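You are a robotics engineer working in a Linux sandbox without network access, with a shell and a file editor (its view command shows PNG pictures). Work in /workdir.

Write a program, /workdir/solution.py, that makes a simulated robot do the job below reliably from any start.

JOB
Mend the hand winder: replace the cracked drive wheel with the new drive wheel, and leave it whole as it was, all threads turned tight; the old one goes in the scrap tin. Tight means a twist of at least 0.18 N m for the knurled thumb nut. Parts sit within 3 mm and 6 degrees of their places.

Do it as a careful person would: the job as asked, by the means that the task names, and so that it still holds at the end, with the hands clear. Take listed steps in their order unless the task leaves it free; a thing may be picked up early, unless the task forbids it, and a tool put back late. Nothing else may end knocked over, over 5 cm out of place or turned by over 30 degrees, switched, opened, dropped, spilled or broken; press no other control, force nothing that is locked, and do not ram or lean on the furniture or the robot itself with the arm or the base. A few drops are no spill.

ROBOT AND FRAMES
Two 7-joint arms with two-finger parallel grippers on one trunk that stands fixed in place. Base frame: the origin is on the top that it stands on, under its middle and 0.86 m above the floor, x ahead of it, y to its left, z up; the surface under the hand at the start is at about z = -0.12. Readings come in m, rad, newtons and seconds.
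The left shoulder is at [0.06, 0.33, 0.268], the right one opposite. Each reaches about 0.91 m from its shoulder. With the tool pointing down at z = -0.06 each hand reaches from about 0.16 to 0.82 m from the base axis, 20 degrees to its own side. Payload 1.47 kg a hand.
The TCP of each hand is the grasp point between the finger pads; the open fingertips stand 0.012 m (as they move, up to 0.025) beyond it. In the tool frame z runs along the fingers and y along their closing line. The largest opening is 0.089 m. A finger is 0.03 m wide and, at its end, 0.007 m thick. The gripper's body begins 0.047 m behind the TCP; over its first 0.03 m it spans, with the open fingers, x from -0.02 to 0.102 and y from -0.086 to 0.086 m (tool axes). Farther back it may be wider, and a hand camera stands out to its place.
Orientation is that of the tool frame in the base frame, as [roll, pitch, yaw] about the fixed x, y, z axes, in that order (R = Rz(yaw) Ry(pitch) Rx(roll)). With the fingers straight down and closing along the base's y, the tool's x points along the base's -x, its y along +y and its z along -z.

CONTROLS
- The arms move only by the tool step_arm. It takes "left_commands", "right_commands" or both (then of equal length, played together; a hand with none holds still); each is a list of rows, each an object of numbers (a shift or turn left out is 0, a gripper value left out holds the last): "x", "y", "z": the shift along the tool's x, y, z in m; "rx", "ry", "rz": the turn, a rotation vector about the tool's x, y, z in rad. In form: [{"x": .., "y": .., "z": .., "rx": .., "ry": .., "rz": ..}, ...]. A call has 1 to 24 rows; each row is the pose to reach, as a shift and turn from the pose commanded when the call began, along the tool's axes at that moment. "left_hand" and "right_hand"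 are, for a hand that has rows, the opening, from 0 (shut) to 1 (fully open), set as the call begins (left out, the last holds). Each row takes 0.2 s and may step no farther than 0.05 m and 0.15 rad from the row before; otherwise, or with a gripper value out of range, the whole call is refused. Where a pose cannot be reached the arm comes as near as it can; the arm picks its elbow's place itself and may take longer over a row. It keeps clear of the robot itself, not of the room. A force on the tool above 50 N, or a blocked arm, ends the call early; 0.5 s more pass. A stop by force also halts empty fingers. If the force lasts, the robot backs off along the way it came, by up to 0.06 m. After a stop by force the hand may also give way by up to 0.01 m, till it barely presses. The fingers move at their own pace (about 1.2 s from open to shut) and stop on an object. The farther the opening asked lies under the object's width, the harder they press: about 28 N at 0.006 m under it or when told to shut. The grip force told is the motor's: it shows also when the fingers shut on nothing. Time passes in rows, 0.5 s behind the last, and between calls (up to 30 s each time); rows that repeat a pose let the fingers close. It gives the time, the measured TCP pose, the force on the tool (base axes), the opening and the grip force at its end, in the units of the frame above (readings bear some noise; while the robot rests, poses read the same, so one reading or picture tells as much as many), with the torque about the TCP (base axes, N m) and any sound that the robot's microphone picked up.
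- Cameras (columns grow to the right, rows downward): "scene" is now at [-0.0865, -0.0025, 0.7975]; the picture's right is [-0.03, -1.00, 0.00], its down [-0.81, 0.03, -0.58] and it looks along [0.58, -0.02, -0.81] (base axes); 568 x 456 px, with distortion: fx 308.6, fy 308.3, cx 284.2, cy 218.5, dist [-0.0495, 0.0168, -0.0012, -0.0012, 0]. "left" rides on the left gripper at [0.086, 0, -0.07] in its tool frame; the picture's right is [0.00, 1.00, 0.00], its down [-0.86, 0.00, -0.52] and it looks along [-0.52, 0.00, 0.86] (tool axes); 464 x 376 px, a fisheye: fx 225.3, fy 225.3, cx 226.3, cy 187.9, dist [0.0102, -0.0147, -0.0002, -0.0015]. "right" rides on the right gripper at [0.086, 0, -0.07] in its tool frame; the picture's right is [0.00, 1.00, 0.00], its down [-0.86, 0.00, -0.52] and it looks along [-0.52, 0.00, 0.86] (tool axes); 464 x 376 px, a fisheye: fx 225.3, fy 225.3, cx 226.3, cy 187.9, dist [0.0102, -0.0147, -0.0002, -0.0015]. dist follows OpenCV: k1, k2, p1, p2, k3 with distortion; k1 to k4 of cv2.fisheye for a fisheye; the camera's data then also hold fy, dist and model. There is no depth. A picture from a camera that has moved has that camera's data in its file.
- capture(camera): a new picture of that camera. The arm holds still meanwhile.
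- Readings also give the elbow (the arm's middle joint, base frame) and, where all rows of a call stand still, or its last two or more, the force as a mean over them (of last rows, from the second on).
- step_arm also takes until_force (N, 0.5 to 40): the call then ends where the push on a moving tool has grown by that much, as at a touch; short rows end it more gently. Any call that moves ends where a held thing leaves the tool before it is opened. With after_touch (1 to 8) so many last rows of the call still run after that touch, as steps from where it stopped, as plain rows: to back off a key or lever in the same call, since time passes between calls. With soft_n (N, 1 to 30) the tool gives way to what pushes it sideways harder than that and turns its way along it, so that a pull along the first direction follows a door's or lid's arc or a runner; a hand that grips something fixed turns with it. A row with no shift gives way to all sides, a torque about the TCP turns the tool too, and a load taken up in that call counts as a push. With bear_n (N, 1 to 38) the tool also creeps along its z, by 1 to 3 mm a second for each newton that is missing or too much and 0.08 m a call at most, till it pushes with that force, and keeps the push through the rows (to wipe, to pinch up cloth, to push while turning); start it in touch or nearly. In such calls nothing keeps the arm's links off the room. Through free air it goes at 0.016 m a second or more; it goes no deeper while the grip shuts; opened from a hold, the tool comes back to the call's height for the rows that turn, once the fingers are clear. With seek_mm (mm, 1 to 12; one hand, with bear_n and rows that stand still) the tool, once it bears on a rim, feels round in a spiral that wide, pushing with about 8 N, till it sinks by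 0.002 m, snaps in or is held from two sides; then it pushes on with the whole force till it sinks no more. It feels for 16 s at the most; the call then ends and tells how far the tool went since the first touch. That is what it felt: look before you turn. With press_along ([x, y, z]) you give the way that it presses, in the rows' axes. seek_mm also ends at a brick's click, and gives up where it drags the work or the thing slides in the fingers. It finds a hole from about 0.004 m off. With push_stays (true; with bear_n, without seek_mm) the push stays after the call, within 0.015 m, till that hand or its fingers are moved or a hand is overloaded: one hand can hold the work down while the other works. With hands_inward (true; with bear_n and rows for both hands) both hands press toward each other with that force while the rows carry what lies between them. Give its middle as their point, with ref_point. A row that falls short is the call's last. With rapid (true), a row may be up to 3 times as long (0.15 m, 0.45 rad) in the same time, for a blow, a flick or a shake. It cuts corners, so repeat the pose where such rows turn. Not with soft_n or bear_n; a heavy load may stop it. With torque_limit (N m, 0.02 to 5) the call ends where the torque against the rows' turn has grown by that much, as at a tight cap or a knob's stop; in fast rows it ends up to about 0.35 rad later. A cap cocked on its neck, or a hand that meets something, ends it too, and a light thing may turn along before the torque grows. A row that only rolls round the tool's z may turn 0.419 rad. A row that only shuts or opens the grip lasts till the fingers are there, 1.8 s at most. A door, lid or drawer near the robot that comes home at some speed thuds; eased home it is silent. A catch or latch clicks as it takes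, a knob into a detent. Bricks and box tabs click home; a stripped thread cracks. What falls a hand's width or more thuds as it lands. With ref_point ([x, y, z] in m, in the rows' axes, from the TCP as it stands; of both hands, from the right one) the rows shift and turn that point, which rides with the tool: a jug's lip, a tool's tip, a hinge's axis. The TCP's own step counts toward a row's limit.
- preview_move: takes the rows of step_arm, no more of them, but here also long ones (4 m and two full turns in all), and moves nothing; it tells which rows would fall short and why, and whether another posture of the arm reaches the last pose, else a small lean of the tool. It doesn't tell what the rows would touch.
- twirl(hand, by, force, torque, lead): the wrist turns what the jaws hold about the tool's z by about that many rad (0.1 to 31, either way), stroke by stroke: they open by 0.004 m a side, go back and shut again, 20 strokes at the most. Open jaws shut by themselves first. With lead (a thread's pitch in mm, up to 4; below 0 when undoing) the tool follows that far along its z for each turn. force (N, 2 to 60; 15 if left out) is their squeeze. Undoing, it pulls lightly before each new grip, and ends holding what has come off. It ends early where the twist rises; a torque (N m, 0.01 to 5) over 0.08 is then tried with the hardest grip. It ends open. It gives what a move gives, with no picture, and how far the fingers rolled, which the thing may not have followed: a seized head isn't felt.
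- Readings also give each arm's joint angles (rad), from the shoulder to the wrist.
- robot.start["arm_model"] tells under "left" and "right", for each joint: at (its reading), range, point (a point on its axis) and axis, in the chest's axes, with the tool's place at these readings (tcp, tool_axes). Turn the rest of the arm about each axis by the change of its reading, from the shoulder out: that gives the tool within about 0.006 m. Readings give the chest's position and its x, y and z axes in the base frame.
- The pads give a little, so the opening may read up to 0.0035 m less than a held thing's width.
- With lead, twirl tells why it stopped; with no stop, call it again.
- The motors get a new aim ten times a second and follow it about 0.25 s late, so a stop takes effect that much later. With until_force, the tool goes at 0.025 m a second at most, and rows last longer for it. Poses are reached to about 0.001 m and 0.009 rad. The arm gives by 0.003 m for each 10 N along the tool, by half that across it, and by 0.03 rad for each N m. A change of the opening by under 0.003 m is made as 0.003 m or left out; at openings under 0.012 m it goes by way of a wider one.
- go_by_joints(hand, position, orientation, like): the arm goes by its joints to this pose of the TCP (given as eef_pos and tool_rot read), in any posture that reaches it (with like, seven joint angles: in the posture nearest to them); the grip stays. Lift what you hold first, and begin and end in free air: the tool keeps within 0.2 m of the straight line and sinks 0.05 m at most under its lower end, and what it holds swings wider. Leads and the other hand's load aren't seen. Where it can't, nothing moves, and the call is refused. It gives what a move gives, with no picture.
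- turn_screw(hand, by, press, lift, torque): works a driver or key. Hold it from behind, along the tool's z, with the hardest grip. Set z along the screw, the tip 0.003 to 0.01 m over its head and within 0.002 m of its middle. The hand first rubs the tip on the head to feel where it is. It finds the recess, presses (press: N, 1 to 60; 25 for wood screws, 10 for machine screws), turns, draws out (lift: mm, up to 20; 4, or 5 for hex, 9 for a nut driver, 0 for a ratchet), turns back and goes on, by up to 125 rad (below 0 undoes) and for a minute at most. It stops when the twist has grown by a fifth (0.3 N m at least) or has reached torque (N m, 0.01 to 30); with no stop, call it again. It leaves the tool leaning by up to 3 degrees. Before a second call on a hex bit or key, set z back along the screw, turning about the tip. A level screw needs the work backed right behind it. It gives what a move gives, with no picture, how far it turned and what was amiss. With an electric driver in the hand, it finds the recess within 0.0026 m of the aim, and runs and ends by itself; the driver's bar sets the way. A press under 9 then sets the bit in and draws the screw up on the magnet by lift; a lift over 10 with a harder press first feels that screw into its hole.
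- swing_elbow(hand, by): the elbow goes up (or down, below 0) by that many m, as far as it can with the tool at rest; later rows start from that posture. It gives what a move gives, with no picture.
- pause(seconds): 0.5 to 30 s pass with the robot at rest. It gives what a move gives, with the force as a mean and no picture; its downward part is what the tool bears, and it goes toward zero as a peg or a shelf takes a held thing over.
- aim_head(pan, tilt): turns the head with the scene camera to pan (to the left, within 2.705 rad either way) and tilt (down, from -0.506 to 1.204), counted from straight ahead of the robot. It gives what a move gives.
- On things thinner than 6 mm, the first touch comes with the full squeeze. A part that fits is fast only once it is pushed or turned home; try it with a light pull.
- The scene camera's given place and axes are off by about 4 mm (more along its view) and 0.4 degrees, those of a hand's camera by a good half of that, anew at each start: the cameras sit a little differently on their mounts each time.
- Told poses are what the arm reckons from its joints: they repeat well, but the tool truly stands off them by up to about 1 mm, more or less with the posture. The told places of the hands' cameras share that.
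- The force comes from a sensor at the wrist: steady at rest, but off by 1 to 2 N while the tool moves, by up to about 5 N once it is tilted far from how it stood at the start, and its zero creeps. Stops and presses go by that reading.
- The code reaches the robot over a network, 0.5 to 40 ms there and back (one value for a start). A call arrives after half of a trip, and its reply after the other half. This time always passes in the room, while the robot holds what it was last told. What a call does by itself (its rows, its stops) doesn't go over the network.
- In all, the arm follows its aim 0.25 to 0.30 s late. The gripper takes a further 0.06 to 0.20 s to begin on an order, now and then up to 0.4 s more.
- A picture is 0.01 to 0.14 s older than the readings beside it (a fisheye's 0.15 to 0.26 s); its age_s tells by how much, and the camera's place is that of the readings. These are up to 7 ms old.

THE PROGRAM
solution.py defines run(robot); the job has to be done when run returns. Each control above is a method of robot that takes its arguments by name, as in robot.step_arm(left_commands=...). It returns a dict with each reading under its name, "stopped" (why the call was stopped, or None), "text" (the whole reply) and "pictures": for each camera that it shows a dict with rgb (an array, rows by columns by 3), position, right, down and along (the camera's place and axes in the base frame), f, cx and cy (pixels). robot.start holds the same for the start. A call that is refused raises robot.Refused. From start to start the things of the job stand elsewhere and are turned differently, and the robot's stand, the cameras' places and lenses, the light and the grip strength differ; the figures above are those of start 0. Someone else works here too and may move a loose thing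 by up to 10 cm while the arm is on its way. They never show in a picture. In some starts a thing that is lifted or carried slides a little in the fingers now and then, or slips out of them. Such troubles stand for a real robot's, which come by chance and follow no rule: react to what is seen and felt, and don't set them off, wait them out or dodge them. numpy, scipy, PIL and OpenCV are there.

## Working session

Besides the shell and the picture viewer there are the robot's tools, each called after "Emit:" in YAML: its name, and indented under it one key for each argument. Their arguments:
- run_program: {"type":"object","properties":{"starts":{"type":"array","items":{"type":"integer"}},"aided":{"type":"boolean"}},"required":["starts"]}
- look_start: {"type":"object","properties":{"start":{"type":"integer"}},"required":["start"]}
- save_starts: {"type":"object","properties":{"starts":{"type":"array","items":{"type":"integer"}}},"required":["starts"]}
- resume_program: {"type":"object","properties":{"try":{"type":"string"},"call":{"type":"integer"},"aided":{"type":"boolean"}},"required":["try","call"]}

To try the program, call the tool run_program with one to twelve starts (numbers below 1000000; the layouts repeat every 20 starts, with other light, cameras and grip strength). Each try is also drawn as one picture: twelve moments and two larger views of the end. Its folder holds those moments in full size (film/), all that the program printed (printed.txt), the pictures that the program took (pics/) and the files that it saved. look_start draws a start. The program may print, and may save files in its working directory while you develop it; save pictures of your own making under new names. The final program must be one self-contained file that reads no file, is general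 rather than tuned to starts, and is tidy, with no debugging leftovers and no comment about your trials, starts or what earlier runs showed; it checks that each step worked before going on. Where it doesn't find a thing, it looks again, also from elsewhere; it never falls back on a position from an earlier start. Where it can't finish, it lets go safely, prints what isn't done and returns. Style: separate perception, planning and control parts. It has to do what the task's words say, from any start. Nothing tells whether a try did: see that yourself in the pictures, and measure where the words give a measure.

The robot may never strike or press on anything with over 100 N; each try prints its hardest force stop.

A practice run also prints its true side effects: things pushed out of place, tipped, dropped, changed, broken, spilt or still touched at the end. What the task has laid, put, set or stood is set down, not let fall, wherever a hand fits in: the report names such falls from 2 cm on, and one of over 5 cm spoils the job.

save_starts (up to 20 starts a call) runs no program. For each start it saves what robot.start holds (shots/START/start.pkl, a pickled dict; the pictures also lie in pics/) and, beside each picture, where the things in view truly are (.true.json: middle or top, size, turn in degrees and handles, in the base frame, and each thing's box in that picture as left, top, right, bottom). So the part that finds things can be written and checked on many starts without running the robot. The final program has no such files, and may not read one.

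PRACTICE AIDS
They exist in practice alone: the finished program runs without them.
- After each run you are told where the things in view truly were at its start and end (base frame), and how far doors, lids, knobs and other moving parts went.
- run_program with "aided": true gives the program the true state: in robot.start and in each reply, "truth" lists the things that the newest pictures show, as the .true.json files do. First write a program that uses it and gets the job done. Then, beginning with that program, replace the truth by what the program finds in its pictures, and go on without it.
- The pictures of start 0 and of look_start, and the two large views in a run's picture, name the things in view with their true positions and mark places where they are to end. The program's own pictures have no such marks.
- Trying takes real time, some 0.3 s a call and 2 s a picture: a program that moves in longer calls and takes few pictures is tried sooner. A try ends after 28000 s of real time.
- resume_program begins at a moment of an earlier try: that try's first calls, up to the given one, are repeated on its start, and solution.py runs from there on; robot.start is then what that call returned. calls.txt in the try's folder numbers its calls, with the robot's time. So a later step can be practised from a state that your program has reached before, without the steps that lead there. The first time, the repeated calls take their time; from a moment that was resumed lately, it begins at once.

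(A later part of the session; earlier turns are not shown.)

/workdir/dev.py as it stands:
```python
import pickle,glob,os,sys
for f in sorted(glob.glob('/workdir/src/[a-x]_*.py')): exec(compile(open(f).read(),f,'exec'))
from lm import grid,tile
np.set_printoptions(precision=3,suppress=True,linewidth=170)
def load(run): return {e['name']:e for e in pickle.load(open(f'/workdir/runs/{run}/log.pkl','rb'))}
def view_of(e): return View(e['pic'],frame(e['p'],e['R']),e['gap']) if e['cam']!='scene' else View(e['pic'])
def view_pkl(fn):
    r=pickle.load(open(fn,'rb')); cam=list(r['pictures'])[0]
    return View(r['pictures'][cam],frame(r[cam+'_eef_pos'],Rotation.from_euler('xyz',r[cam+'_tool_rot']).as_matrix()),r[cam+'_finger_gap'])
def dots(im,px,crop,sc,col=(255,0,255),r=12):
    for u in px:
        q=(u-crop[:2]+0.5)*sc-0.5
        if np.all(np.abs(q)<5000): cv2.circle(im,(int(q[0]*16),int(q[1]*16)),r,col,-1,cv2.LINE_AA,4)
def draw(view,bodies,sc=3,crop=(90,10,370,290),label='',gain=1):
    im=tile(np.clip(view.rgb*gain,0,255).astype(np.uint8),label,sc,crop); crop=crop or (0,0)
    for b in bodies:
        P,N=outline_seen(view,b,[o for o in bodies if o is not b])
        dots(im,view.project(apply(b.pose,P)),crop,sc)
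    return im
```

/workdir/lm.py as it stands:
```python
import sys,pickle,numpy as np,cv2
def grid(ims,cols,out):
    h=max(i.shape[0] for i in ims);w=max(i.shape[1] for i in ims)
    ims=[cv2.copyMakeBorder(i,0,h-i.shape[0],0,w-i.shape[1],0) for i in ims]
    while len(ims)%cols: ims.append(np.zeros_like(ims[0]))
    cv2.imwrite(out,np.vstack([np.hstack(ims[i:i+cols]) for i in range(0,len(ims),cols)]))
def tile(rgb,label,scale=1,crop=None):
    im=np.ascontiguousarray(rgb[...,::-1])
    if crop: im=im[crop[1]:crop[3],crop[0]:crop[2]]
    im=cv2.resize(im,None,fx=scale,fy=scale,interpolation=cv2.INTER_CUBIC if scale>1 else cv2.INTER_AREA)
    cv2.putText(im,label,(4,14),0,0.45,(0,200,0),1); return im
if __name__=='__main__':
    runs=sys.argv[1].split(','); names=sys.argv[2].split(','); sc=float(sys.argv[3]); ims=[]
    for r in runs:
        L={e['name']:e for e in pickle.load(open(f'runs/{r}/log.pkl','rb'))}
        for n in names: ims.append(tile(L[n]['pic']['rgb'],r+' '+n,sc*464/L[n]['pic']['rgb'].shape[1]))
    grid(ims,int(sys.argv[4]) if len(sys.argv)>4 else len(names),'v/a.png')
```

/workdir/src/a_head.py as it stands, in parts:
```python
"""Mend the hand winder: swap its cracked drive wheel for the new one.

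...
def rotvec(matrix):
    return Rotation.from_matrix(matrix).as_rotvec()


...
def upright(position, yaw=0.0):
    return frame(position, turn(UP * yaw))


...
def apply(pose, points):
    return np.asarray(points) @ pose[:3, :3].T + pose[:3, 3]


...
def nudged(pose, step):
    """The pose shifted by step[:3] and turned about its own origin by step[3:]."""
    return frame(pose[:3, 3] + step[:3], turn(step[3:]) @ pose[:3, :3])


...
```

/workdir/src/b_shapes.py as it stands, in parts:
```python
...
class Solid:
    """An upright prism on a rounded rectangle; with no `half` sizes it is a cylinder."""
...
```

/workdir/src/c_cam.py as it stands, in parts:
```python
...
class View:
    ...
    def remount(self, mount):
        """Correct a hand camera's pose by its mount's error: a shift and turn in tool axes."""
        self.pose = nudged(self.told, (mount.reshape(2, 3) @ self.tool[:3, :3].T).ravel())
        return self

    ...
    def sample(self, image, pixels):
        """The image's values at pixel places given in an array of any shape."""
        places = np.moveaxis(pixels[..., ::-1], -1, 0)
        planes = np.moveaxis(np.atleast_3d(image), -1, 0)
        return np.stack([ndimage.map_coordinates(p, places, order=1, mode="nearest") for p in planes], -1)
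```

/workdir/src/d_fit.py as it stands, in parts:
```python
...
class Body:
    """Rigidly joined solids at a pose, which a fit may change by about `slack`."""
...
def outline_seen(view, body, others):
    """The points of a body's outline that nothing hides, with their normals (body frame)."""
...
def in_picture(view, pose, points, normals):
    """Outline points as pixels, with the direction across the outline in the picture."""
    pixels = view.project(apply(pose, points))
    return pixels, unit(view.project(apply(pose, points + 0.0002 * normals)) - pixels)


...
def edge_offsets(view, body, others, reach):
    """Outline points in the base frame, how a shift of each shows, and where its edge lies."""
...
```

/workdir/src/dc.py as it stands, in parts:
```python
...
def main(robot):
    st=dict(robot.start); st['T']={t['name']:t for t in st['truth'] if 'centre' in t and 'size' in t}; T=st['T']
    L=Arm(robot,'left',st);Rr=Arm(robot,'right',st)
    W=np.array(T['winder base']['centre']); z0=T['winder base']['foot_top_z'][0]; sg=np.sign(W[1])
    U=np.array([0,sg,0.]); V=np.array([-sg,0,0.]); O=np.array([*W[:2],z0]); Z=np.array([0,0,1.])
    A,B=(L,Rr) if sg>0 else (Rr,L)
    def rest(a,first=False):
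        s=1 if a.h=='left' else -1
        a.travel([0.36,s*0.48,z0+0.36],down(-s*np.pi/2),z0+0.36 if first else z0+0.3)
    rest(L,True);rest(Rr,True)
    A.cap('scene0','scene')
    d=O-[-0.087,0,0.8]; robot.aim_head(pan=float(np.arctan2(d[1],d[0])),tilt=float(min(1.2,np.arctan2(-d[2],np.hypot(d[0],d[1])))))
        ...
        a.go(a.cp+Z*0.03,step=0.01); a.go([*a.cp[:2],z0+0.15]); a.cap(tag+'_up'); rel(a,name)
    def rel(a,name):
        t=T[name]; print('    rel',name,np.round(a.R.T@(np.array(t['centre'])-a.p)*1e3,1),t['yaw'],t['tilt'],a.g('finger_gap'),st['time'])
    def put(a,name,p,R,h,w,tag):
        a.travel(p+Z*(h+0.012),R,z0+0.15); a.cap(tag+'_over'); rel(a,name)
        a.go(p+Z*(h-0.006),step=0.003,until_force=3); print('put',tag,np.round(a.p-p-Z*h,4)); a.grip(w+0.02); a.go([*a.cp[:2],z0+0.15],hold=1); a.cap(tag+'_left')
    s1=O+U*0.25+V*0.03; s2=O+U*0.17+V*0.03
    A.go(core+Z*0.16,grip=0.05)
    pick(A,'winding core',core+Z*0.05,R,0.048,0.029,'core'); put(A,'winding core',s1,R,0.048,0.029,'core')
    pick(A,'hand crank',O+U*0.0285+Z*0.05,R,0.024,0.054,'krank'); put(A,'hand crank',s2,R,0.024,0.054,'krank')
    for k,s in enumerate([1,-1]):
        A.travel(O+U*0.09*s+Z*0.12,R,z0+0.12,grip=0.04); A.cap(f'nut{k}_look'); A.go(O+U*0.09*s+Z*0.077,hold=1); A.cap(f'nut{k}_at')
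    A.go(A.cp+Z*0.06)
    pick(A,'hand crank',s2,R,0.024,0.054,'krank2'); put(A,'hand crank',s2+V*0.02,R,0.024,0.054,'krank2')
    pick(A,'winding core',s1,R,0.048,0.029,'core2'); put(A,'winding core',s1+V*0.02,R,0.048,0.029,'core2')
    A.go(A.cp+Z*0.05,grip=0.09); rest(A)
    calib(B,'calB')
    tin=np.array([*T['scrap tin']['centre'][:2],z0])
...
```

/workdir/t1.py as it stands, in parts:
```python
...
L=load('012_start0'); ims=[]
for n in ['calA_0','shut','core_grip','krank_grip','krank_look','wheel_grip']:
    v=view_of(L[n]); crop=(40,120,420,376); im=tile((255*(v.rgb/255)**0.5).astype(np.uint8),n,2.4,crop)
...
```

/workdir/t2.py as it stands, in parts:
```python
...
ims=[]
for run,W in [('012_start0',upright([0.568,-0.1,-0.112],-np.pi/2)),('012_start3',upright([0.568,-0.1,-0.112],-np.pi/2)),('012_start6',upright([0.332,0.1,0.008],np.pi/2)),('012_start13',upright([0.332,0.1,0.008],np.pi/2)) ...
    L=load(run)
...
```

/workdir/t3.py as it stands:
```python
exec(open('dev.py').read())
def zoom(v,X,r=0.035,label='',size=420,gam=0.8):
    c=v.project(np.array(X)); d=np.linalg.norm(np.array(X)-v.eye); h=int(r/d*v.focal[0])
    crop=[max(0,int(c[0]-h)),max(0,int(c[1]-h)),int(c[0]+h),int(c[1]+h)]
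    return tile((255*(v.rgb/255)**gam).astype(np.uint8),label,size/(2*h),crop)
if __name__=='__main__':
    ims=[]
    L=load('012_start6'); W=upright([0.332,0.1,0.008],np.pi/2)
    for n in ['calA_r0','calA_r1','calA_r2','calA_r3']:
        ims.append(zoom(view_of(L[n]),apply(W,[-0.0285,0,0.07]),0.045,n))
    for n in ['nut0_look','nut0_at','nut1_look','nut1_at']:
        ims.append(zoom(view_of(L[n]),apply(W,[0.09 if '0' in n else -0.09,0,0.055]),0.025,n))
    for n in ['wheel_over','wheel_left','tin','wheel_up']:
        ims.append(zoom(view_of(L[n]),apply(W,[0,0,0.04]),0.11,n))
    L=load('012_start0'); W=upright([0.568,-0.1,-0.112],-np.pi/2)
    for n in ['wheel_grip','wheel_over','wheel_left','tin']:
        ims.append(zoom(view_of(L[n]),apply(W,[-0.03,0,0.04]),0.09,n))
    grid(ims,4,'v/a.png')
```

View /workdir/v/a.png

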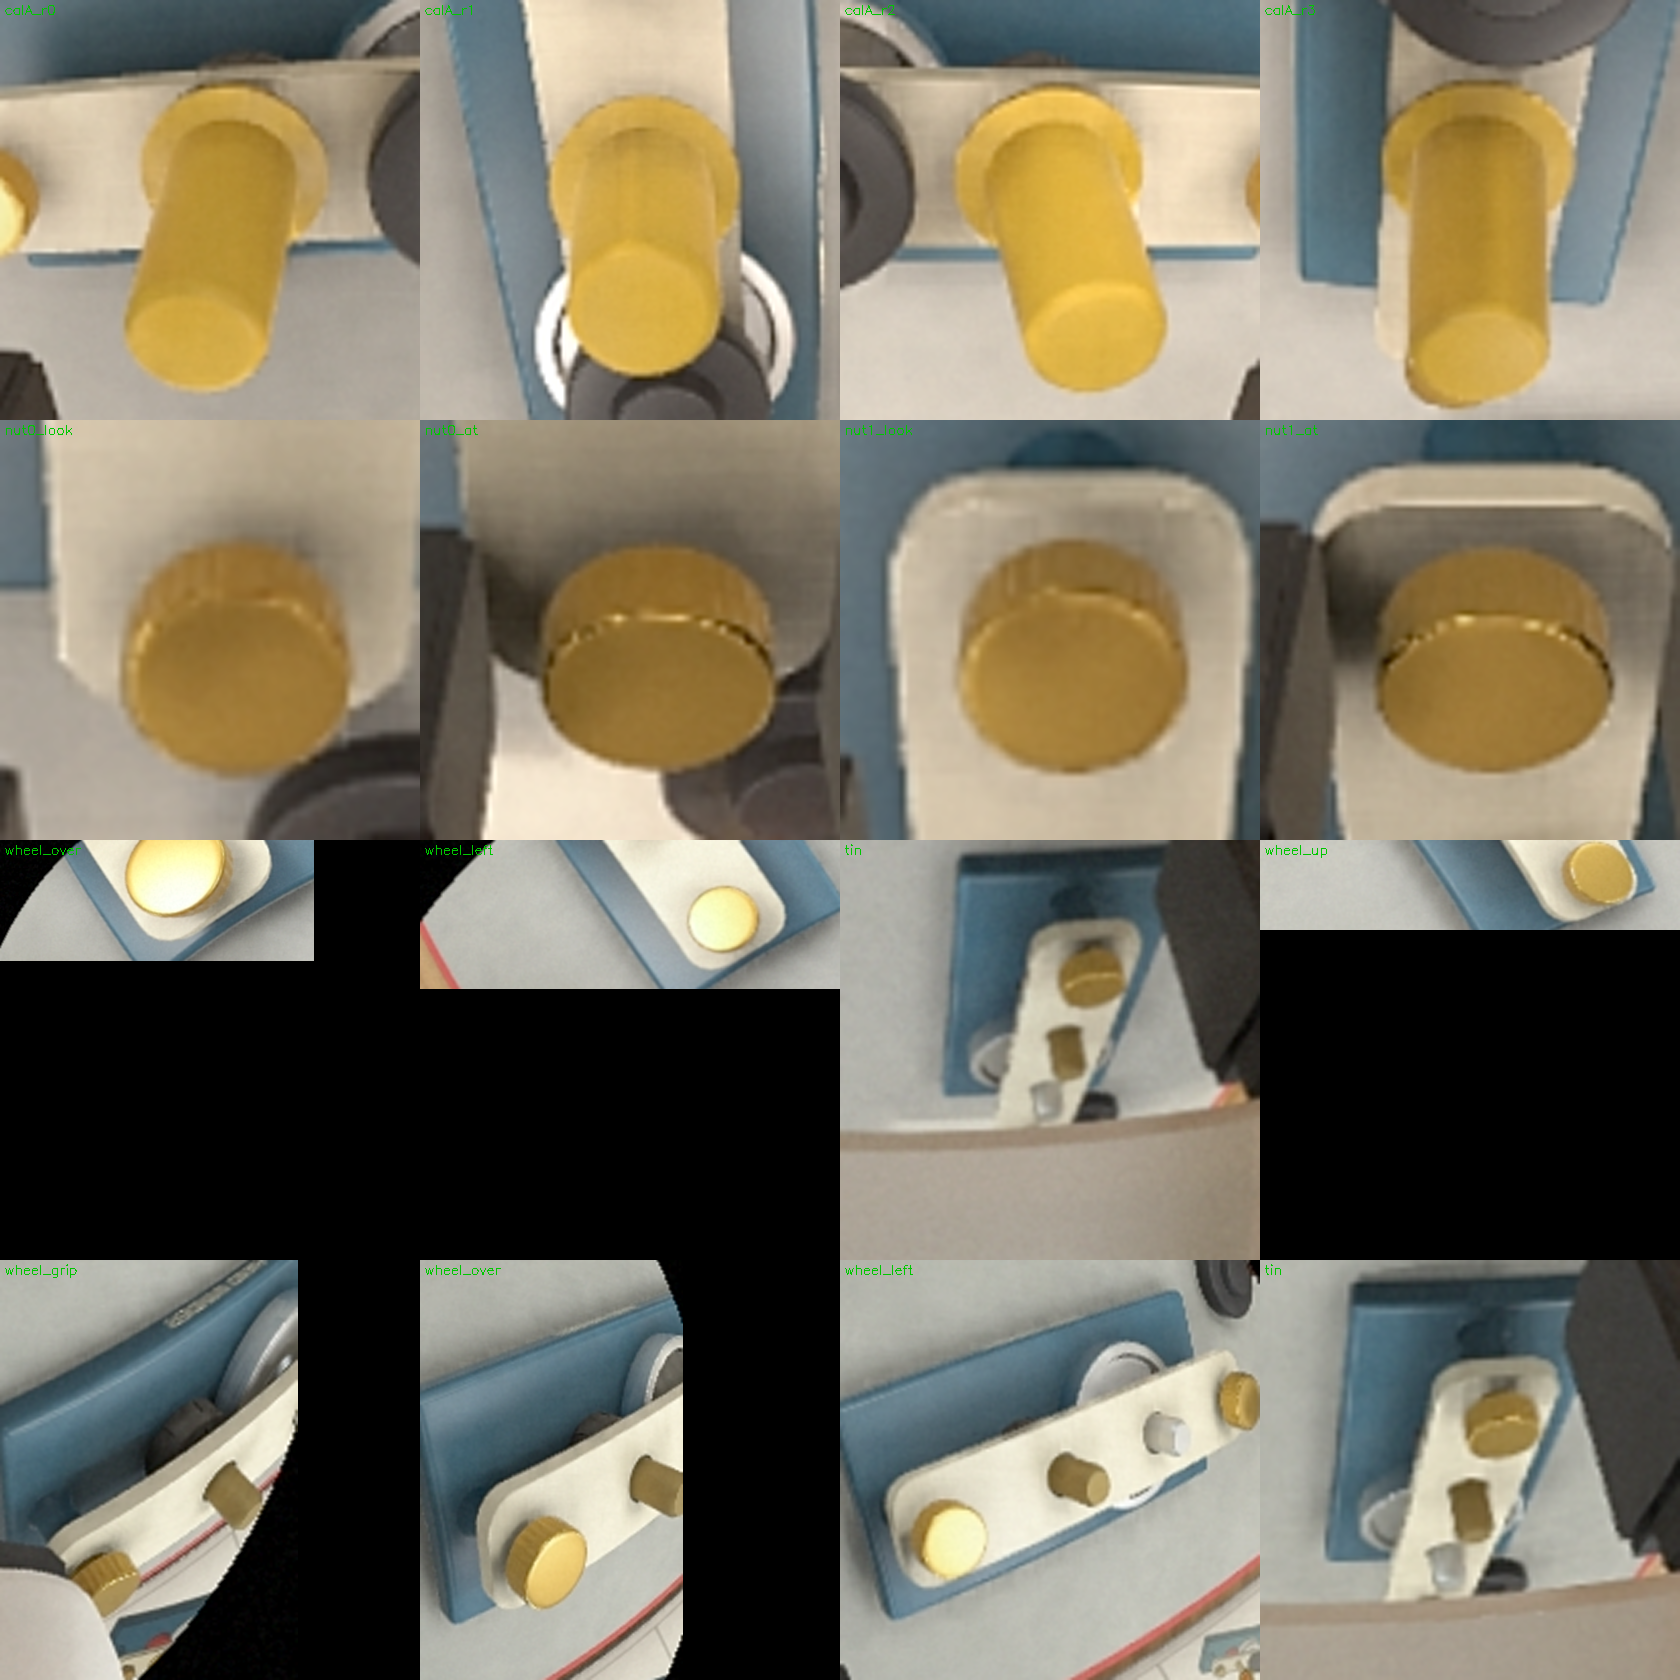

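```bash
cd /workdir; cat > t4.py <<'E'
exec(open('t3.py').read().split("if __name__")[0])
ims=[]
W=upright([0.382,0.1,0.008],np.pi/2)
for n in ['w0','w1','w2','w3']: ims.append(zoom(view_pkl(f'runs/003_start2/{n}.pkl'),apply(W,[-0.02,0,0.06]),0.05,n,460))
for n in ['p0','p1','p2','p3','o0','o1','o2','stud','b0','b1','b2','nw']: 
    v=view_pkl(f'runs/010_start2/{n}.pkl'); ims.append(tile(v.rgb.astype(np.uint8),n,1.5,(73,0,380,307)))
grid(ims,4,'v/a.png')
E
python3 t4.py
```

```text
(no output)
```

View /workdir/v/a.png

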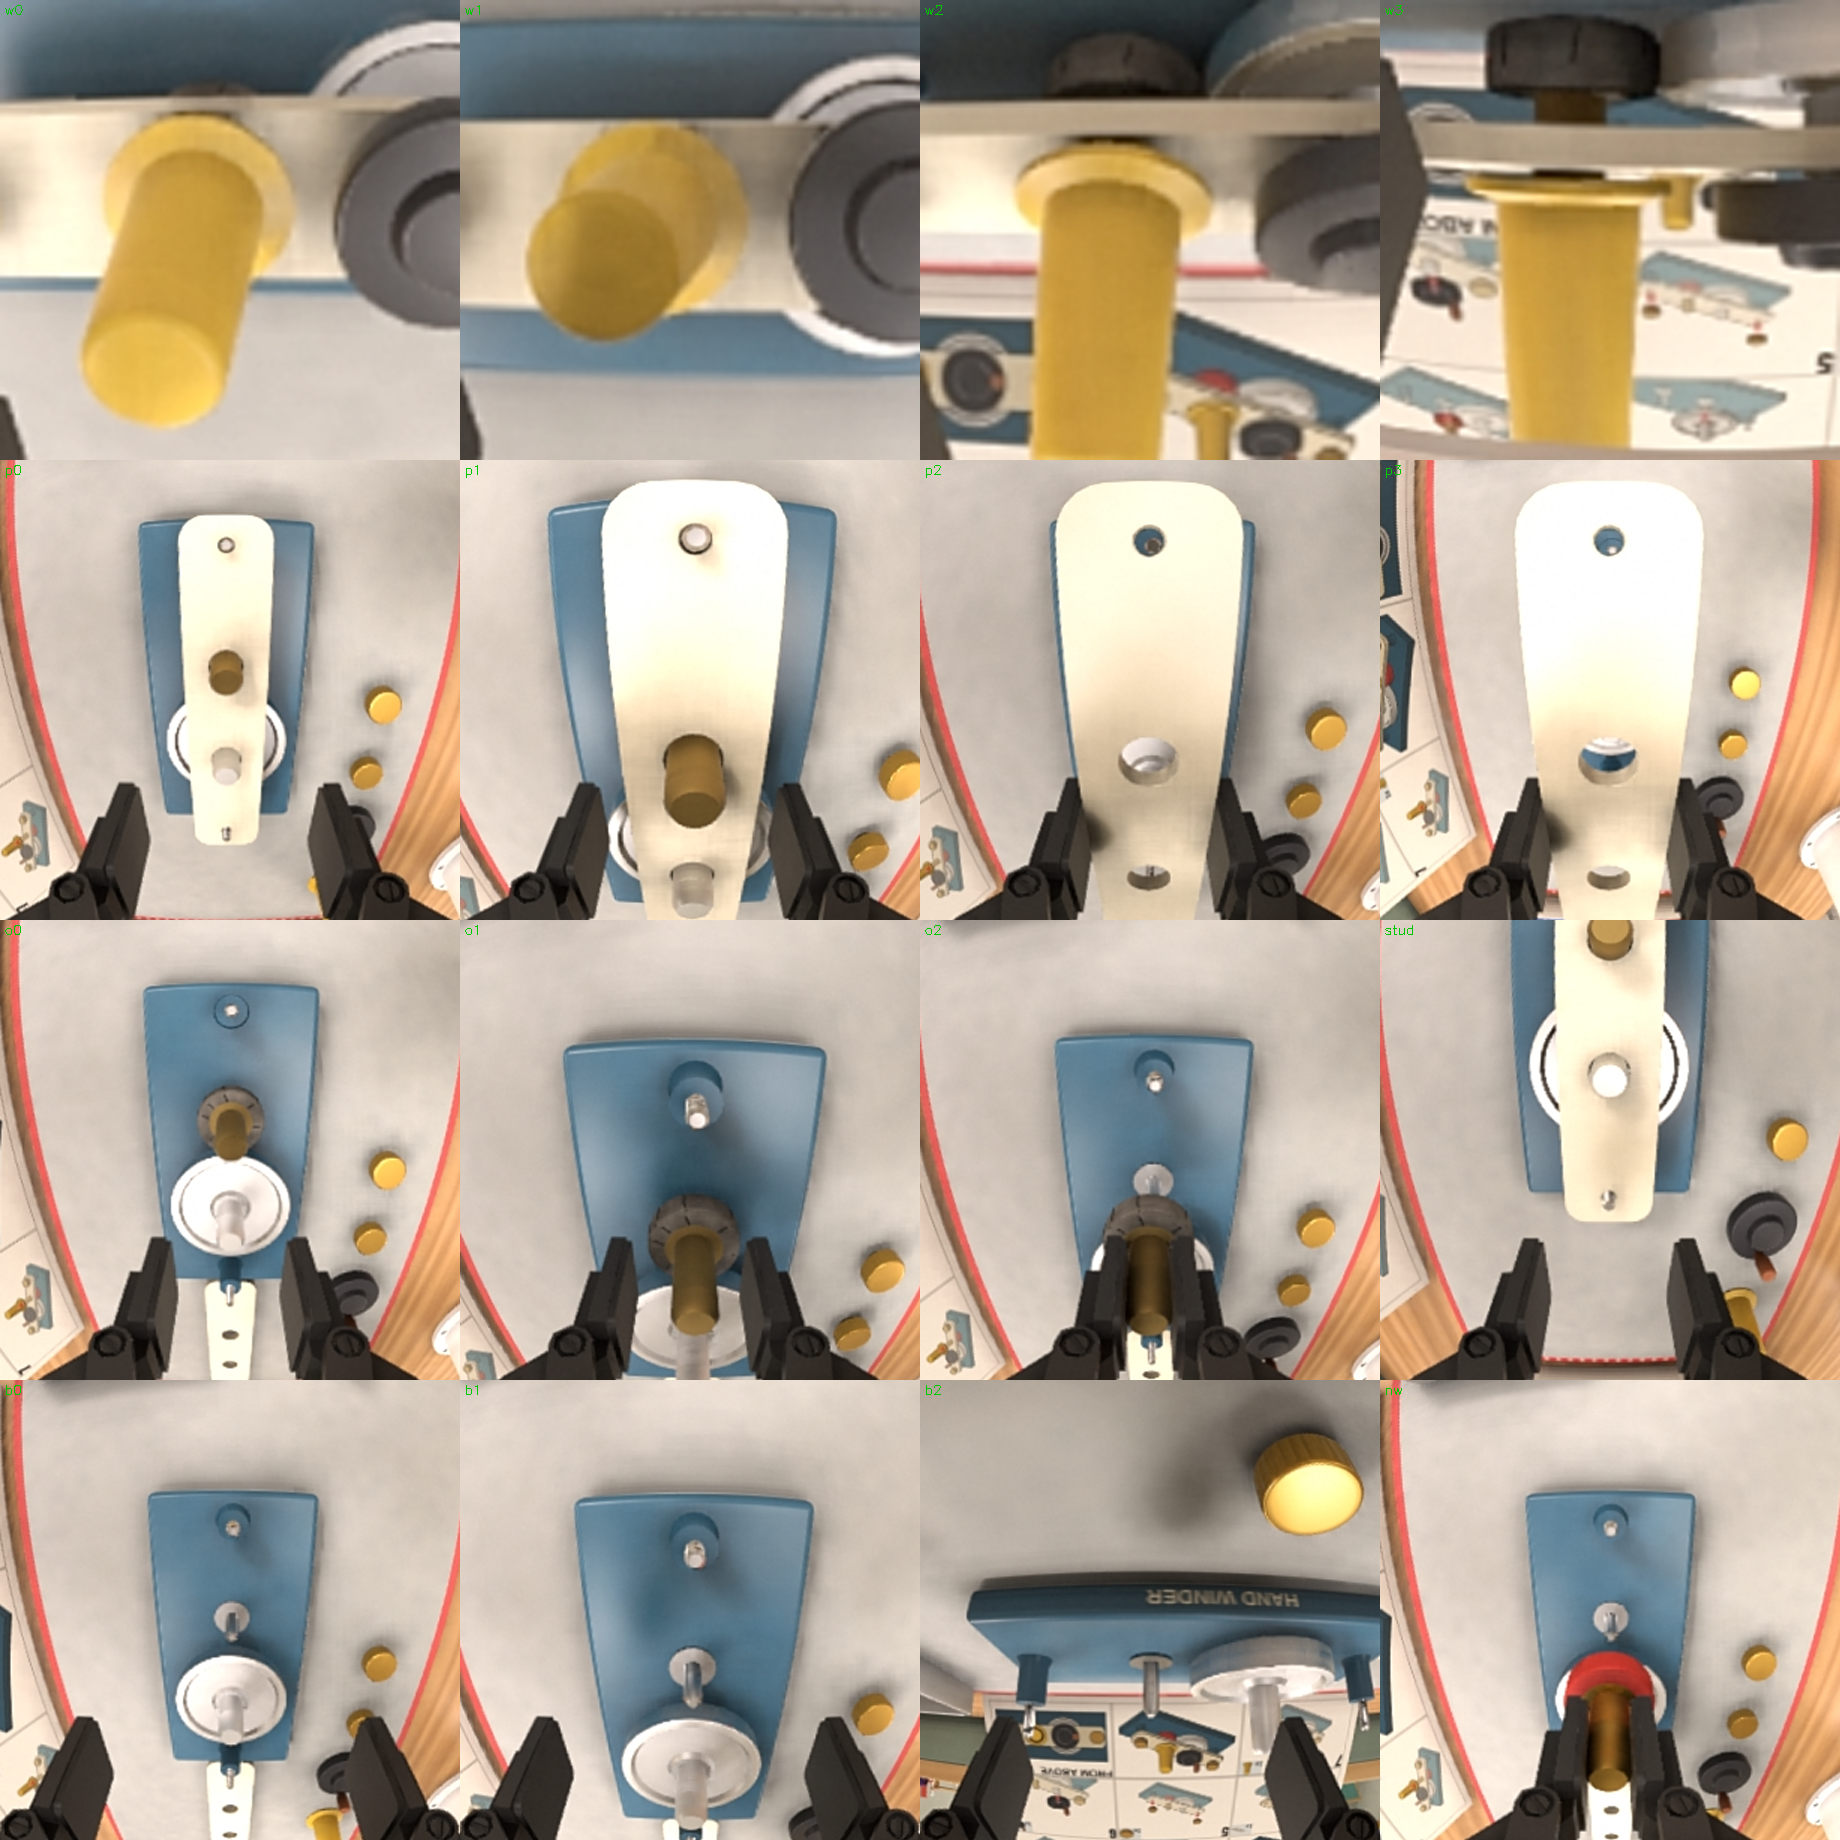

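```bash
cd /workdir; cat > ba.py <<'E'
exec(open('dev.py').read())
from dataclasses import replace
import scipy.sparse as sp
P0=dict(bu=107.5,bv=50,br=4,bt=16,bf=2,pu=90,pr=8,sr=3,st=57,pinr=4,pint=45,war=11,wat=18,cu=28.5,
 fr=38,fb=18,ft=31,fsr=8,fst=65,wr=19,wt=13,wf=1.5,whr=12,wht=14,wsr=8,wst=52,wsf=1,
 plu=104,plv=22,plr=11,plb=40,plt=48,plf=0.5,h1=3.7,h2=8.8,nr=13,nb=5,nt=16,nf=1,
 kr=27,kt=12,kf=1.5,khr=12.5,kht=19,khf=1,kgr=5,kgt=38,kgu=21,kgf=2,cfr=21,cft=3,cr=14.5,ct=62,cf=3)
SIG={k:1.5 for k in P0}; SIG.update(ct=0.2,nt=0.3,kgt=0.3,wst=0.3,plb=0.3,plt=0.3,pu=0.2,cu=0.3,st=0.5,fst=0.5,bu=0.4,plu=0.4,fb=0.3)
def build(p):
    p={k:v/1e3 for k,v in p.items()}; globals().update({'_'+k:v for k,v in p.items()})
    G=dict(base=[Solid('blue',_br,0,_bt,_bf,half=(_bu,_bv))]+[Solid('blue',_pr,_bt,_plb,at=(s*_pu,0)) for s in(-1,1)]+[Solid('steel',_sr,_plb,_st,at=(s*_pu,0)) for s in(-1,1)]+[Solid('steel',_pinr,_wat,_pint,0.002,at=(-_cu,0)),Solid('steel',_war,_bt,_wat,0.0003,at=(-_cu,0)),
      Solid('steel',_fr,_fb,_ft,at=(_cu,0)),Solid('steel',_fsr,_ft,_fst,at=(_cu,0))],
    wheel=[Solid('red',_wr,0,_wt,_wf),Solid('brass',_whr,_wt,_wht,0.0003),Solid('brass',_wsr,_wht,_wst,_wsf)],
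    plate=[Solid('cream',_plr,0,_plt-_plb,_plf,half=(_plu,_plv),holes=((-_pu,_h1),(_pu,_h1),(-_cu,_h2),(_cu,_h2)))],
    nut=[Solid('brass',_nr,_nb,_nt,_nf)],
    crank=[Solid('dark',_kr,0,_kt,_kf),Solid('dark',_khr,_kt,_kht,_khf),Solid('brown',_kgr,_kt,_kgt,_kgf,at=(_kgu,0))],
    core=[Solid('yellow',_cfr,0,_cft,0.0005),Solid('yellow',_cr,_cft,_ct,_cf)])
    S=dict(base=('base',0,0),old=('wheel',-_cu,0.018),plate=('plate',0,_plb),nut0=('nut',_pu,_plt),nut1=('nut',-_pu,_plt),crank=('crank',_cu,0.05),core=('core',-_cu,0.05))
    return G,S
def solids(p,what):
    G,S=build(p)
    if isinstance(what,str): return G[what]
    return [replace(s,bottom=s.bottom+z,top=s.top+z,at=(s.at[0]+u,s.at[1])) for k,u,z in (S[w] for w in what) for s in G[k]]
ALL=['base','old','plate','nut0','nut1','crank','core']
obs=[]  # group, view, what, pose, slack
def add(g,v,what,pose,slack,name): obs.append(dict(g=g,v=v,what=what,pose=pose,p0=pose,slack=np.array(slack),name=name))
TIGHT=(0.0005,0.0005,0.0003,0.002,0.002,0.003); LOOSE=(0.003,0.003,0.0004,0.002,0.002,0.03)
for run,W in [('012_start0',upright([0.568,-0.1,-0.112],-np.pi/2)),('012_start3',upright([0.568,-0.1,-0.112],-np.pi/2)),('012_start6',upright([0.332,0.1,0.008],np.pi/2)),('012_start13',upright([0.332,0.1,0.008],np.pi/2))]:
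    L=load(run)
    for n in ['hi','0','r0','r1','r2','r3']:
        add(run+'A',view_of(L['calA_'+n]),ALL,W,TIGHT,'calA_'+n); add(run+'B',view_of(L['calB_'+n]),ALL[:5],W,TIGHT,'calB_'+n)
    for n,k in [('core_look',7),('core_at',7),('krank_look',6),('krank_at',6),('nut0_look',5),('nut0_at',5),('nut1_look',5),('nut1_at',5)]: add(run+'A',view_of(L[n]),ALL[:k],W,(0.001,0.001,0.0004,0.002,0.002,0.005),n)
    for n,k,nm,g in [('krank2','crank','hand crank','A'),('core2','core','winding core','A'),('wheel','wheel','drive wheel','B')]:
        for s in ['_look','_at']+(['_left'] if k=='wheel' else []):
            t=[t for t in L[n+s]['truth'] if t['name']==nm and 'centre' in t]
            if t and t[0]['tilt']==0 and abs(t[0]['foot_top_z'][0]-W[2,3])<0.001 and not (run=='012_start3' and k=='wheel'): add(run+g,view_of(L[n+s]),k,upright([*t[0]['centre'][:2],W[2,3]],np.radians(t[0]['yaw']+180)),LOOSE,n+s)
W=upright([0.382,0.1,0.008],np.pi/2)
for n in ['w0','w1','w2','w3']: add('s2',view_pkl(f'runs/003_start2/{n}.pkl'),ALL,W,(0.001,0.001,0.001,0.003,0.003,0.005),n)
for n,k in [('p0',3),('p1',3),('stud',3),('o0',2),('o1',2),('b0',1),('b1',1),('b2',1)]: add('s2',view_pkl(f'runs/010_start2/{n}.pkl'),ALL[:k],W,LOOSE,n)
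groups=sorted({o['g'] for o in obs}); mounts={g:np.zeros(6) for g in groups}; gpose={g:np.zeros(6) for g in groups}
for g in groups:   # first guess of mounts
    os_=[o for o in obs if o['g']==g and o['name'][:1] in 'cw' and o['name'][:3] not in('cor','whe') and o['name'] not in('w3',)]
    b=Body(solids(P0,os_[0]['what']),os_[0]['pose'],(0.002,0.002,0,0.003,0.003,0.01)); fit([o['v'] for o in os_],[b],(6,5,4,3),mounts[g])
for o in obs:
    o['v'].remount(mounts[o['g']]); b=Body(solids(P0,o['what']),o['pose'],np.maximum(o['slack'],[0.002,0.002,0,0,0,0])); fit([o['v']],[b],(8,6,4,3)); o['pose']=b.pose
p=dict(P0); keys=list(p); K=len(keys); bias=0
def vec(s): return np.array([s.radius,s.bottom,s.top,s.fillet,*s.at,*(s.half or (s.radius,s.radius))]+[v for h in s.holes for v in h])
def rows_for(o,reach):
    v=o['v']; S=solids(p,o['what']); dS=[]
    for k in keys:
        dS.append([(vec(a)-vec(b))/0.01 for a,b in zip(solids({**p,k:p[k]+0.01},o['what']),S)])
    out=[]
    for i,s in enumerate(S):
        body=Body([s],o['pose']); oth=[Body([x for x in S if x is not s],o['pose'])]
        Pl,Nl=outline_seen(v,body,oth)
        if not len(Pl): continue
        pts,eff,off,cl=edge_offsets(v,body,oth,reach)
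        if s.colour=='steel' and s.radius>0.03: cl=cl*(Nl[:,2]>0)
        px,ac=in_picture(v,o['pose'],Pl,Nl); e=px+off[:,None]*ac
        lum=lambda q: v.sample(v.rgb,q).mean(1); a,b=lum(e-2*ac),lum(e+2*ac); pol=(a-b)/(a+b+20)
        gain=np.sum(eff*(Nl@o['pose'][:3,:3].T),1); lv=np.linalg.norm(Nl[:,:2],axis=1); up=np.maximum(Nl[:,2],0); dn=np.maximum(-Nl[:,2],0)
        D=np.zeros((len(Pl),len(vec(s))))
        D[:,0]=lv-np.abs(Nl[:,0])-np.abs(Nl[:,1]); D[:,1]=-dn; D[:,2]=up; D[:,3]=1-lv-up-dn; D[:,4:6]=Nl[:,:2]; D[:,6:8]=np.abs(Nl[:,:2])
        for j,(x,r) in enumerate(s.holes):
            m=np.linalg.norm(Pl[:,:2]-[x+s.at[0],0],axis=1)<r+0.0003
            D[m,0]=D[m,3]=0; D[m,6:8]=0; D[m,8+2*j]=Nl[m,0]; D[m,9+2*j]=-lv[m]
        J=(D@np.array([d[i] for d in dS]).T)*gain[:,None]
        ax=v.tool[:3,:3]
        out.append(np.c_[J,pol,-eff@ax,-np.cross(pts-v.eye,eff)@ax,eff,np.cross(pts-o['pose'][:3,3],eff),off-bias*pol,cl,np.full(len(Pl),i)])
    return np.vstack(out)
NG=len(groups); N=K+1+12*NG+6*len(obs)
for reach in (4,3,3,2,2,2):
    R=[rows_for(o,reach) for o in obs]; step=np.zeros(N)
    for width in (reach/2,reach/3,reach/4):
        H=np.zeros((N,N)); gvec=np.zeros(N)
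        for j,(o,r) in enumerate(zip(obs,R)):
            gi=groups.index(o['g']); idx=np.r_[0:K+1,K+1+12*gi+np.arange(6),K+1+12*NG+6*j+np.arange(6)]
            J=r[:,:-3]; res=r[:,-3]-J@step[idx]; w=0.5*r[:,-2]/(1+(res/width)**2)**2; o['res']=res; o['r']=r
            H[np.ix_(idx,idx)]+=(J.T*w)@J; gvec[idx]+=(J.T*w)@r[:,-3]
            a=idx[-6:]; b=K+1+12*gi+6+np.arange(6); d=np.r_[o['pose'][:3,3]-o['p0'][:3,3],rotvec(o['pose'][:3,:3]@o['p0'][:3,:3].T)]-gpose[o['g']]; w=o['slack']**-2.
            H[a,a]+=w;H[b,b]+=w;H[a,b]-=w;H[b,a]-=w; gvec[a]-=w*d; gvec[b]+=w*d
        for i,k in enumerate(keys): H[i,i]+=SIG[k]**-2; gvec[i]-=(p[k]-P0[k])*SIG[k]**-2
        H[K,K]+=1
        for gi,g in enumerate(groups):
            a=K+1+12*gi+np.arange(12); w=np.r_[MOUNT_SLACK,0.001,0.001,0.0006,0.002,0.002,0.003]**-2; H[a,a]+=w; gvec[a]-=w*np.r_[mounts[g],gpose[g]]
        step=np.linalg.solve(H,gvec)
    for i,k in enumerate(keys): p[k]+=step[i]
    for k in p:
        if k in('bf','wf','wsf','plf','nf','kf','khf','kgf','cf'): p[k]=max(p[k],0.1)
    bias+=step[K]
    for gi,g in enumerate(groups): mounts[g]+=step[K+1+12*gi:][:6]; gpose[g]+=step[K+7+12*gi:][:6]
    for j,o in enumerate(obs): o['pose']=nudged(o['pose'],step[K+1+12*NG+6*j:][:6]); o['v'].remount(mounts[o['g']])
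    res=np.concatenate([o['res'][o['r'][:,-2]>0.3] for o in obs]); print(reach,'mad',np.median(np.abs(res)),'bias',bias,flush=True)
C=np.sqrt(np.diag(np.linalg.inv(H)))
print(' '.join(f'{k}={p[k]:.2f}±{C[i]:.2f}' for i,k in enumerate(keys)))
for g in groups: print(g,mounts[g]*1e3,gpose[g]*1e3)
for o in obs:
    if o['g'] in('012_start0A','012_start6A','012_start6B','s2'): print(o['g'],o['name'],(np.r_[o['pose'][:3,3]-o['p0'][:3,3],rotvec(o['pose'][:3,:3]@o['p0'][:3,:3].T)]-gpose[o['g']])*1e3,round(np.mean(np.abs(o['res'])<1),2))
pickle.dump((p,mounts,[(o['g'],o['name'],o['pose']) for o in obs]),open('v/ba.pkl','wb'))
sel=[o for o in obs if (o['g'],o['name']) in [('012_start6A','calA_r2'),('012_start0A','krank_at'),('s2','b2'),('s2','o1'),('s2','p1'),('012_start6B','wheel_at')]]
grid([draw(o['v'],[Body(solids(p,o['what']),o['pose'])],2.4,(90,10,370,290),o['name']) for o in sel],3,'v/a.png')
E
time python3 ba.py
```

```text
4 mad 0.2722409754925495 bias 0.06607065602105451
3 mad 0.2824644295776175 bias 0.13962062314702856
3 mad 0.2694847358819017 bias 0.23133227162854997
2 mad 0.2543075946474987 bias 0.34049416132149507
2 mad 0.25027537367794345 bias 0.37756848081294153
2 mad 0.24892885792003935 bias 0.3851749671210805
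bu=107.43±0.13 bv=49.58±0.08 br=3.69±0.39 bt=16.25±0.22 bf=4.80±0.37 pu=90.05±0.09 pr=7.89±0.08 sr=3.00±0.07 st=56.74±0.33 pinr=4.00±0.14 pint=44.98±0.56 war=10.92±0.20 wat=18.04±0.42 cu=28.78±0.04 fr=37.84±0.08 fb=18.00±0.30 ft=32.21±0.19 fsr=7.80±0.04 fst=64.33±0.24 wr=19.01±0.09 wt=14.14±0.31 wf=2.20±0.45 whr=12.02±0.12 wht=14.20±0.56 wsr=8.08±0.04 wst=51.87±0.28 wsf=3.53±0.49 plu=104.82±0.12 plv=21.95±0.04 plr=11.73±0.19 plb=40.11±0.15 plt=48.16±0.15 plf=0.24±0.22 h1=4.13±0.18 h2=9.11±0.05 nr=13.19±0.03 nb=4.06±0.30 nt=16.01±0.22 nf=2.01±0.37 kr=26.74±0.05 kt=13.09±0.21 kf=1.87±0.24 khr=12.33±0.10 kht=21.93±0.23 khf=5.76±0.42 kgr=5.70±0.04 kgt=38.01±0.26 kgu=20.57±0.09 kgf=2.64±0.47 cfr=21.91±0.05 cft=3.33±0.19 cr=13.66±0.04 ct=61.98±0.18 cf=4.62±0.39
012_start0A [ 1.417 -1.47  -0.938 -0.432 -2.062 -2.742] [-0.87  -0.338 -0.087  1.269  0.17  -1.188]
012_start0B [ 0.241  1.408 -2.664  3.625  1.562 -5.23 ] [-0.065  0.08  -0.244  1.849 -0.08  -2.599]
012_start13A [-1.691  0.364  3.955  0.994 -4.321  0.342] [-0.134 -1.282  0.354 -2.701 -1.467  0.032]
012_start13B [ 0.36  -0.761 -0.237  0.47   1.179 -0.627] [-0.695  0.93  -0.022 -0.951 -0.594 -0.516]
012_start3A [-1.901  1.131  1.787 -5.128 -1.514 -1.024] [-0.658  0.835  0.165 -0.177  1.39  -0.474]
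012_start3B [ 0.269 -1.232  1.041 -4.297 -3.03  -3.094] [-0.845  0.691  0.092  0.534  0.812 -2.   ]
012_start6A [-0.084 -2.144  0.902 -1.611 -0.309 -2.534] [-0.026  0.404  0.08  -0.926 -1.013 -1.31 ]
012_start6B [ 0.453 -0.15  -1.815 -4.79   0.829  1.436] [-0.644 -0.794 -0.163 -0.388 -0.253  0.779]
s2 [-0.121  0.275 -1.469 -2.69  -1.998 -2.331] [-0.259  0.277  0.067 -0.431  0.669 -1.012]
012_start0A calA_hi [-0.009 -0.078  0.012  0.289 -0.105  0.198] 0.9
012_start0A calA_0 [-0.174 -0.318 -0.128  0.639  0.114  0.077] 0.85
012_start0A calA_r0 [-0.314 -0.053 -0.036 -0.003  0.057  2.503] 0.85
012_start0A calA_r1 [-0.072  0.027  0.139  0.246 -0.656 -1.449] 0.87
012_start0A calA_r2 [ 0.12   0.182 -0.086 -0.553  0.657 -0.133] 0.85
012_start0A calA_r3 [ 0.333 -0.03   0.04   0.227 -0.125 -2.563] 0.89
012_start0A core_look [ 0.146 -0.02   0.11   0.211  0.097 -0.854] 0.84
012_start0A core_at [ 0.229  0.1   -0.053 -0.023  0.143  0.52 ] 0.8
012_start0A krank_look [ 0.313 -0.569  0.037  0.185  0.059 -0.012] 0.85
012_start0A krank_at [ 0.321  0.1    0.128  0.22  -0.027  0.649] 0.82
012_start0A nut0_look [ 0.219 -0.115  0.084 -0.002  0.019 -1.902] 0.76
012_start0A nut0_at [-0.52  -0.096 -0.042  0.367 -0.01  -1.326] 0.8
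012_start0A nut1_look [-0.563  0.45   0.032 -0.1   -0.161  1.727] 0.78
012_start0A nut1_at [-0.458  0.557 -0.13  -0.519 -0.05   1.589] 0.86
012_start0A krank2_look [-1.538  1.832 -0.178  0.04   0.018  4.916] 0.92
012_start0A krank2_at [-0.108  0.87   0.029  0.006  0.032 -0.969] 0.86
012_start0A core2_look [ 0.139 -0.106 -0.001  0.02   0.036 -0.002] 0.78
012_start0A core2_at [0.647 0.383 0.049 0.018 0.072 0.004] 0.75
012_start6A calA_hi [ 0.206 -0.097 -0.066 -0.124  0.176  0.516] 0.88
012_start6B calB_hi [ 0.789 -0.284 -0.089 -0.151  0.484  0.863] 0.91
012_start6A calA_0 [ 0.173 -0.272  0.003  0.05   0.012 -0.007] 0.89
012_start6B calB_0 [-0.167  0.568  0.268  0.325 -0.338  1.585] 0.88
012_start6A calA_r0 [ 0.233  0.16  -0.184  0.045 -0.277 -1.448] 0.9
012_start6B calB_r0 [-0.457 -0.29  -0.144 -0.227 -0.226  0.64 ] 0.9
012_start6A calA_r1 [ 0.02   0.266  0.031 -0.16   0.023 -1.505] 0.91
012_start6B calB_r1 [-0.425 -0.311 -0.089 -0.379 -0.18  -1.276] 0.9
012_start6A calA_r2 [-0.037 -0.082  0.095 -0.02   0.047  0.015] 0.92
012_start6B calB_r2 [ 0.031  0.211 -0.011 -0.252  0.099 -0.514] 0.89
012_start6A calA_r3 [-0.184  0.137 -0.022  0.033 -0.228 -1.498] 0.87
012_start6B calB_r3 [ 0.08  -0.126 -0.012  0.122 -0.509 -0.521] 0.9
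012_start6A core_look [ 0.053 -0.137 -0.155 -0.041 -0.001  0.513] 0.91
012_start6A core_at [-0.133  0.021  0.038 -0.044 -0.265  0.911] 0.89
012_start6A krank_look [ 0.036  0.095  0.022 -0.16  -0.118  0.119] 0.86
012_start6A krank_at [-0.201  0.03  -0.014  0.388  0.001  0.828] 0.89
012_start6A nut0_look [-0.672  0.255 -0.155 -0.153 -0.111  1.303] 0.9
012_start6A nut0_at [-0.355 -0.013  0.152  0.592 -0.303  2.022] 0.94
012_start6A nut1_look [-0.192  0.019  0.112 -0.702 -0.049  1.699] 0.96
012_start6A nut1_at [-0.209  0.155  0.194 -0.84  -0.078 -0.17 ] 0.92
012_start6A krank2_look [-0.128 -1.07  -0.011  0.001  0.021  5.391] 0.94
012_start6A krank2_at [-0.215 -1.38   0.162  0.084  0.03  -3.9  ] 0.88
012_start6A core2_look [ 0.581 -1.341 -0.015  0.063  0.108 -0.056] 0.79
012_start6A core2_at [-0.223 -0.459 -0.037  0.063 -0.001  0.017] 0.72
012_start6B wheel_look [-0.229  0.574 -0.027  0.043  0.118  0.029] 0.96
012_start6B wheel_at [ 0.317  0.116  0.113  0.1    0.172 -0.012] 0.92
012_start6B wheel_left [-0.531  0.482 -0.02   0.031  0.126  0.05 ] 0.9
s2 w0 [-0.192  0.207  0.179  0.701 -1.193 -7.551] 0.88
s2 w1 [-0.492 -0.846  0.887 -1.054  0.951  4.308] 0.87
s2 w2 [ 0.418  0.266  2.252 -1.858 -0.053  1.429] 0.79
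s2 w3 [ 0.08   0.029  0.206  0.912  0.636 -0.644] 0.83
s2 p0 [ 1.213 -0.489  0.112  0.044 -0.08  -2.565] 0.92
s2 p1 [-0.95   0.179 -0.594 -0.22  -0.001 -1.407] 0.95
s2 stud [ 0.966  0.191  0.196  0.095 -0.149 -4.563] 0.8
s2 o0 [-0.169  0.962  0.235  0.224  0.065 -0.336] 0.87
s2 o1 [-0.365  1.342 -0.131  0.153  0.192 -1.448] 0.84
s2 b0 [-0.682  0.88  -0.146 -0.046  0.253 -0.452] 0.87
s2 b1 [-0.776  0.536  0.045  0.005  0.247  0.286] 0.81
s2 b2 [ 0.101  1.987 -0.251 -0.109 -0.01  -2.274] 0.86
real	1m6.879s
user	1m8.297s
sys	0m0.665s
```

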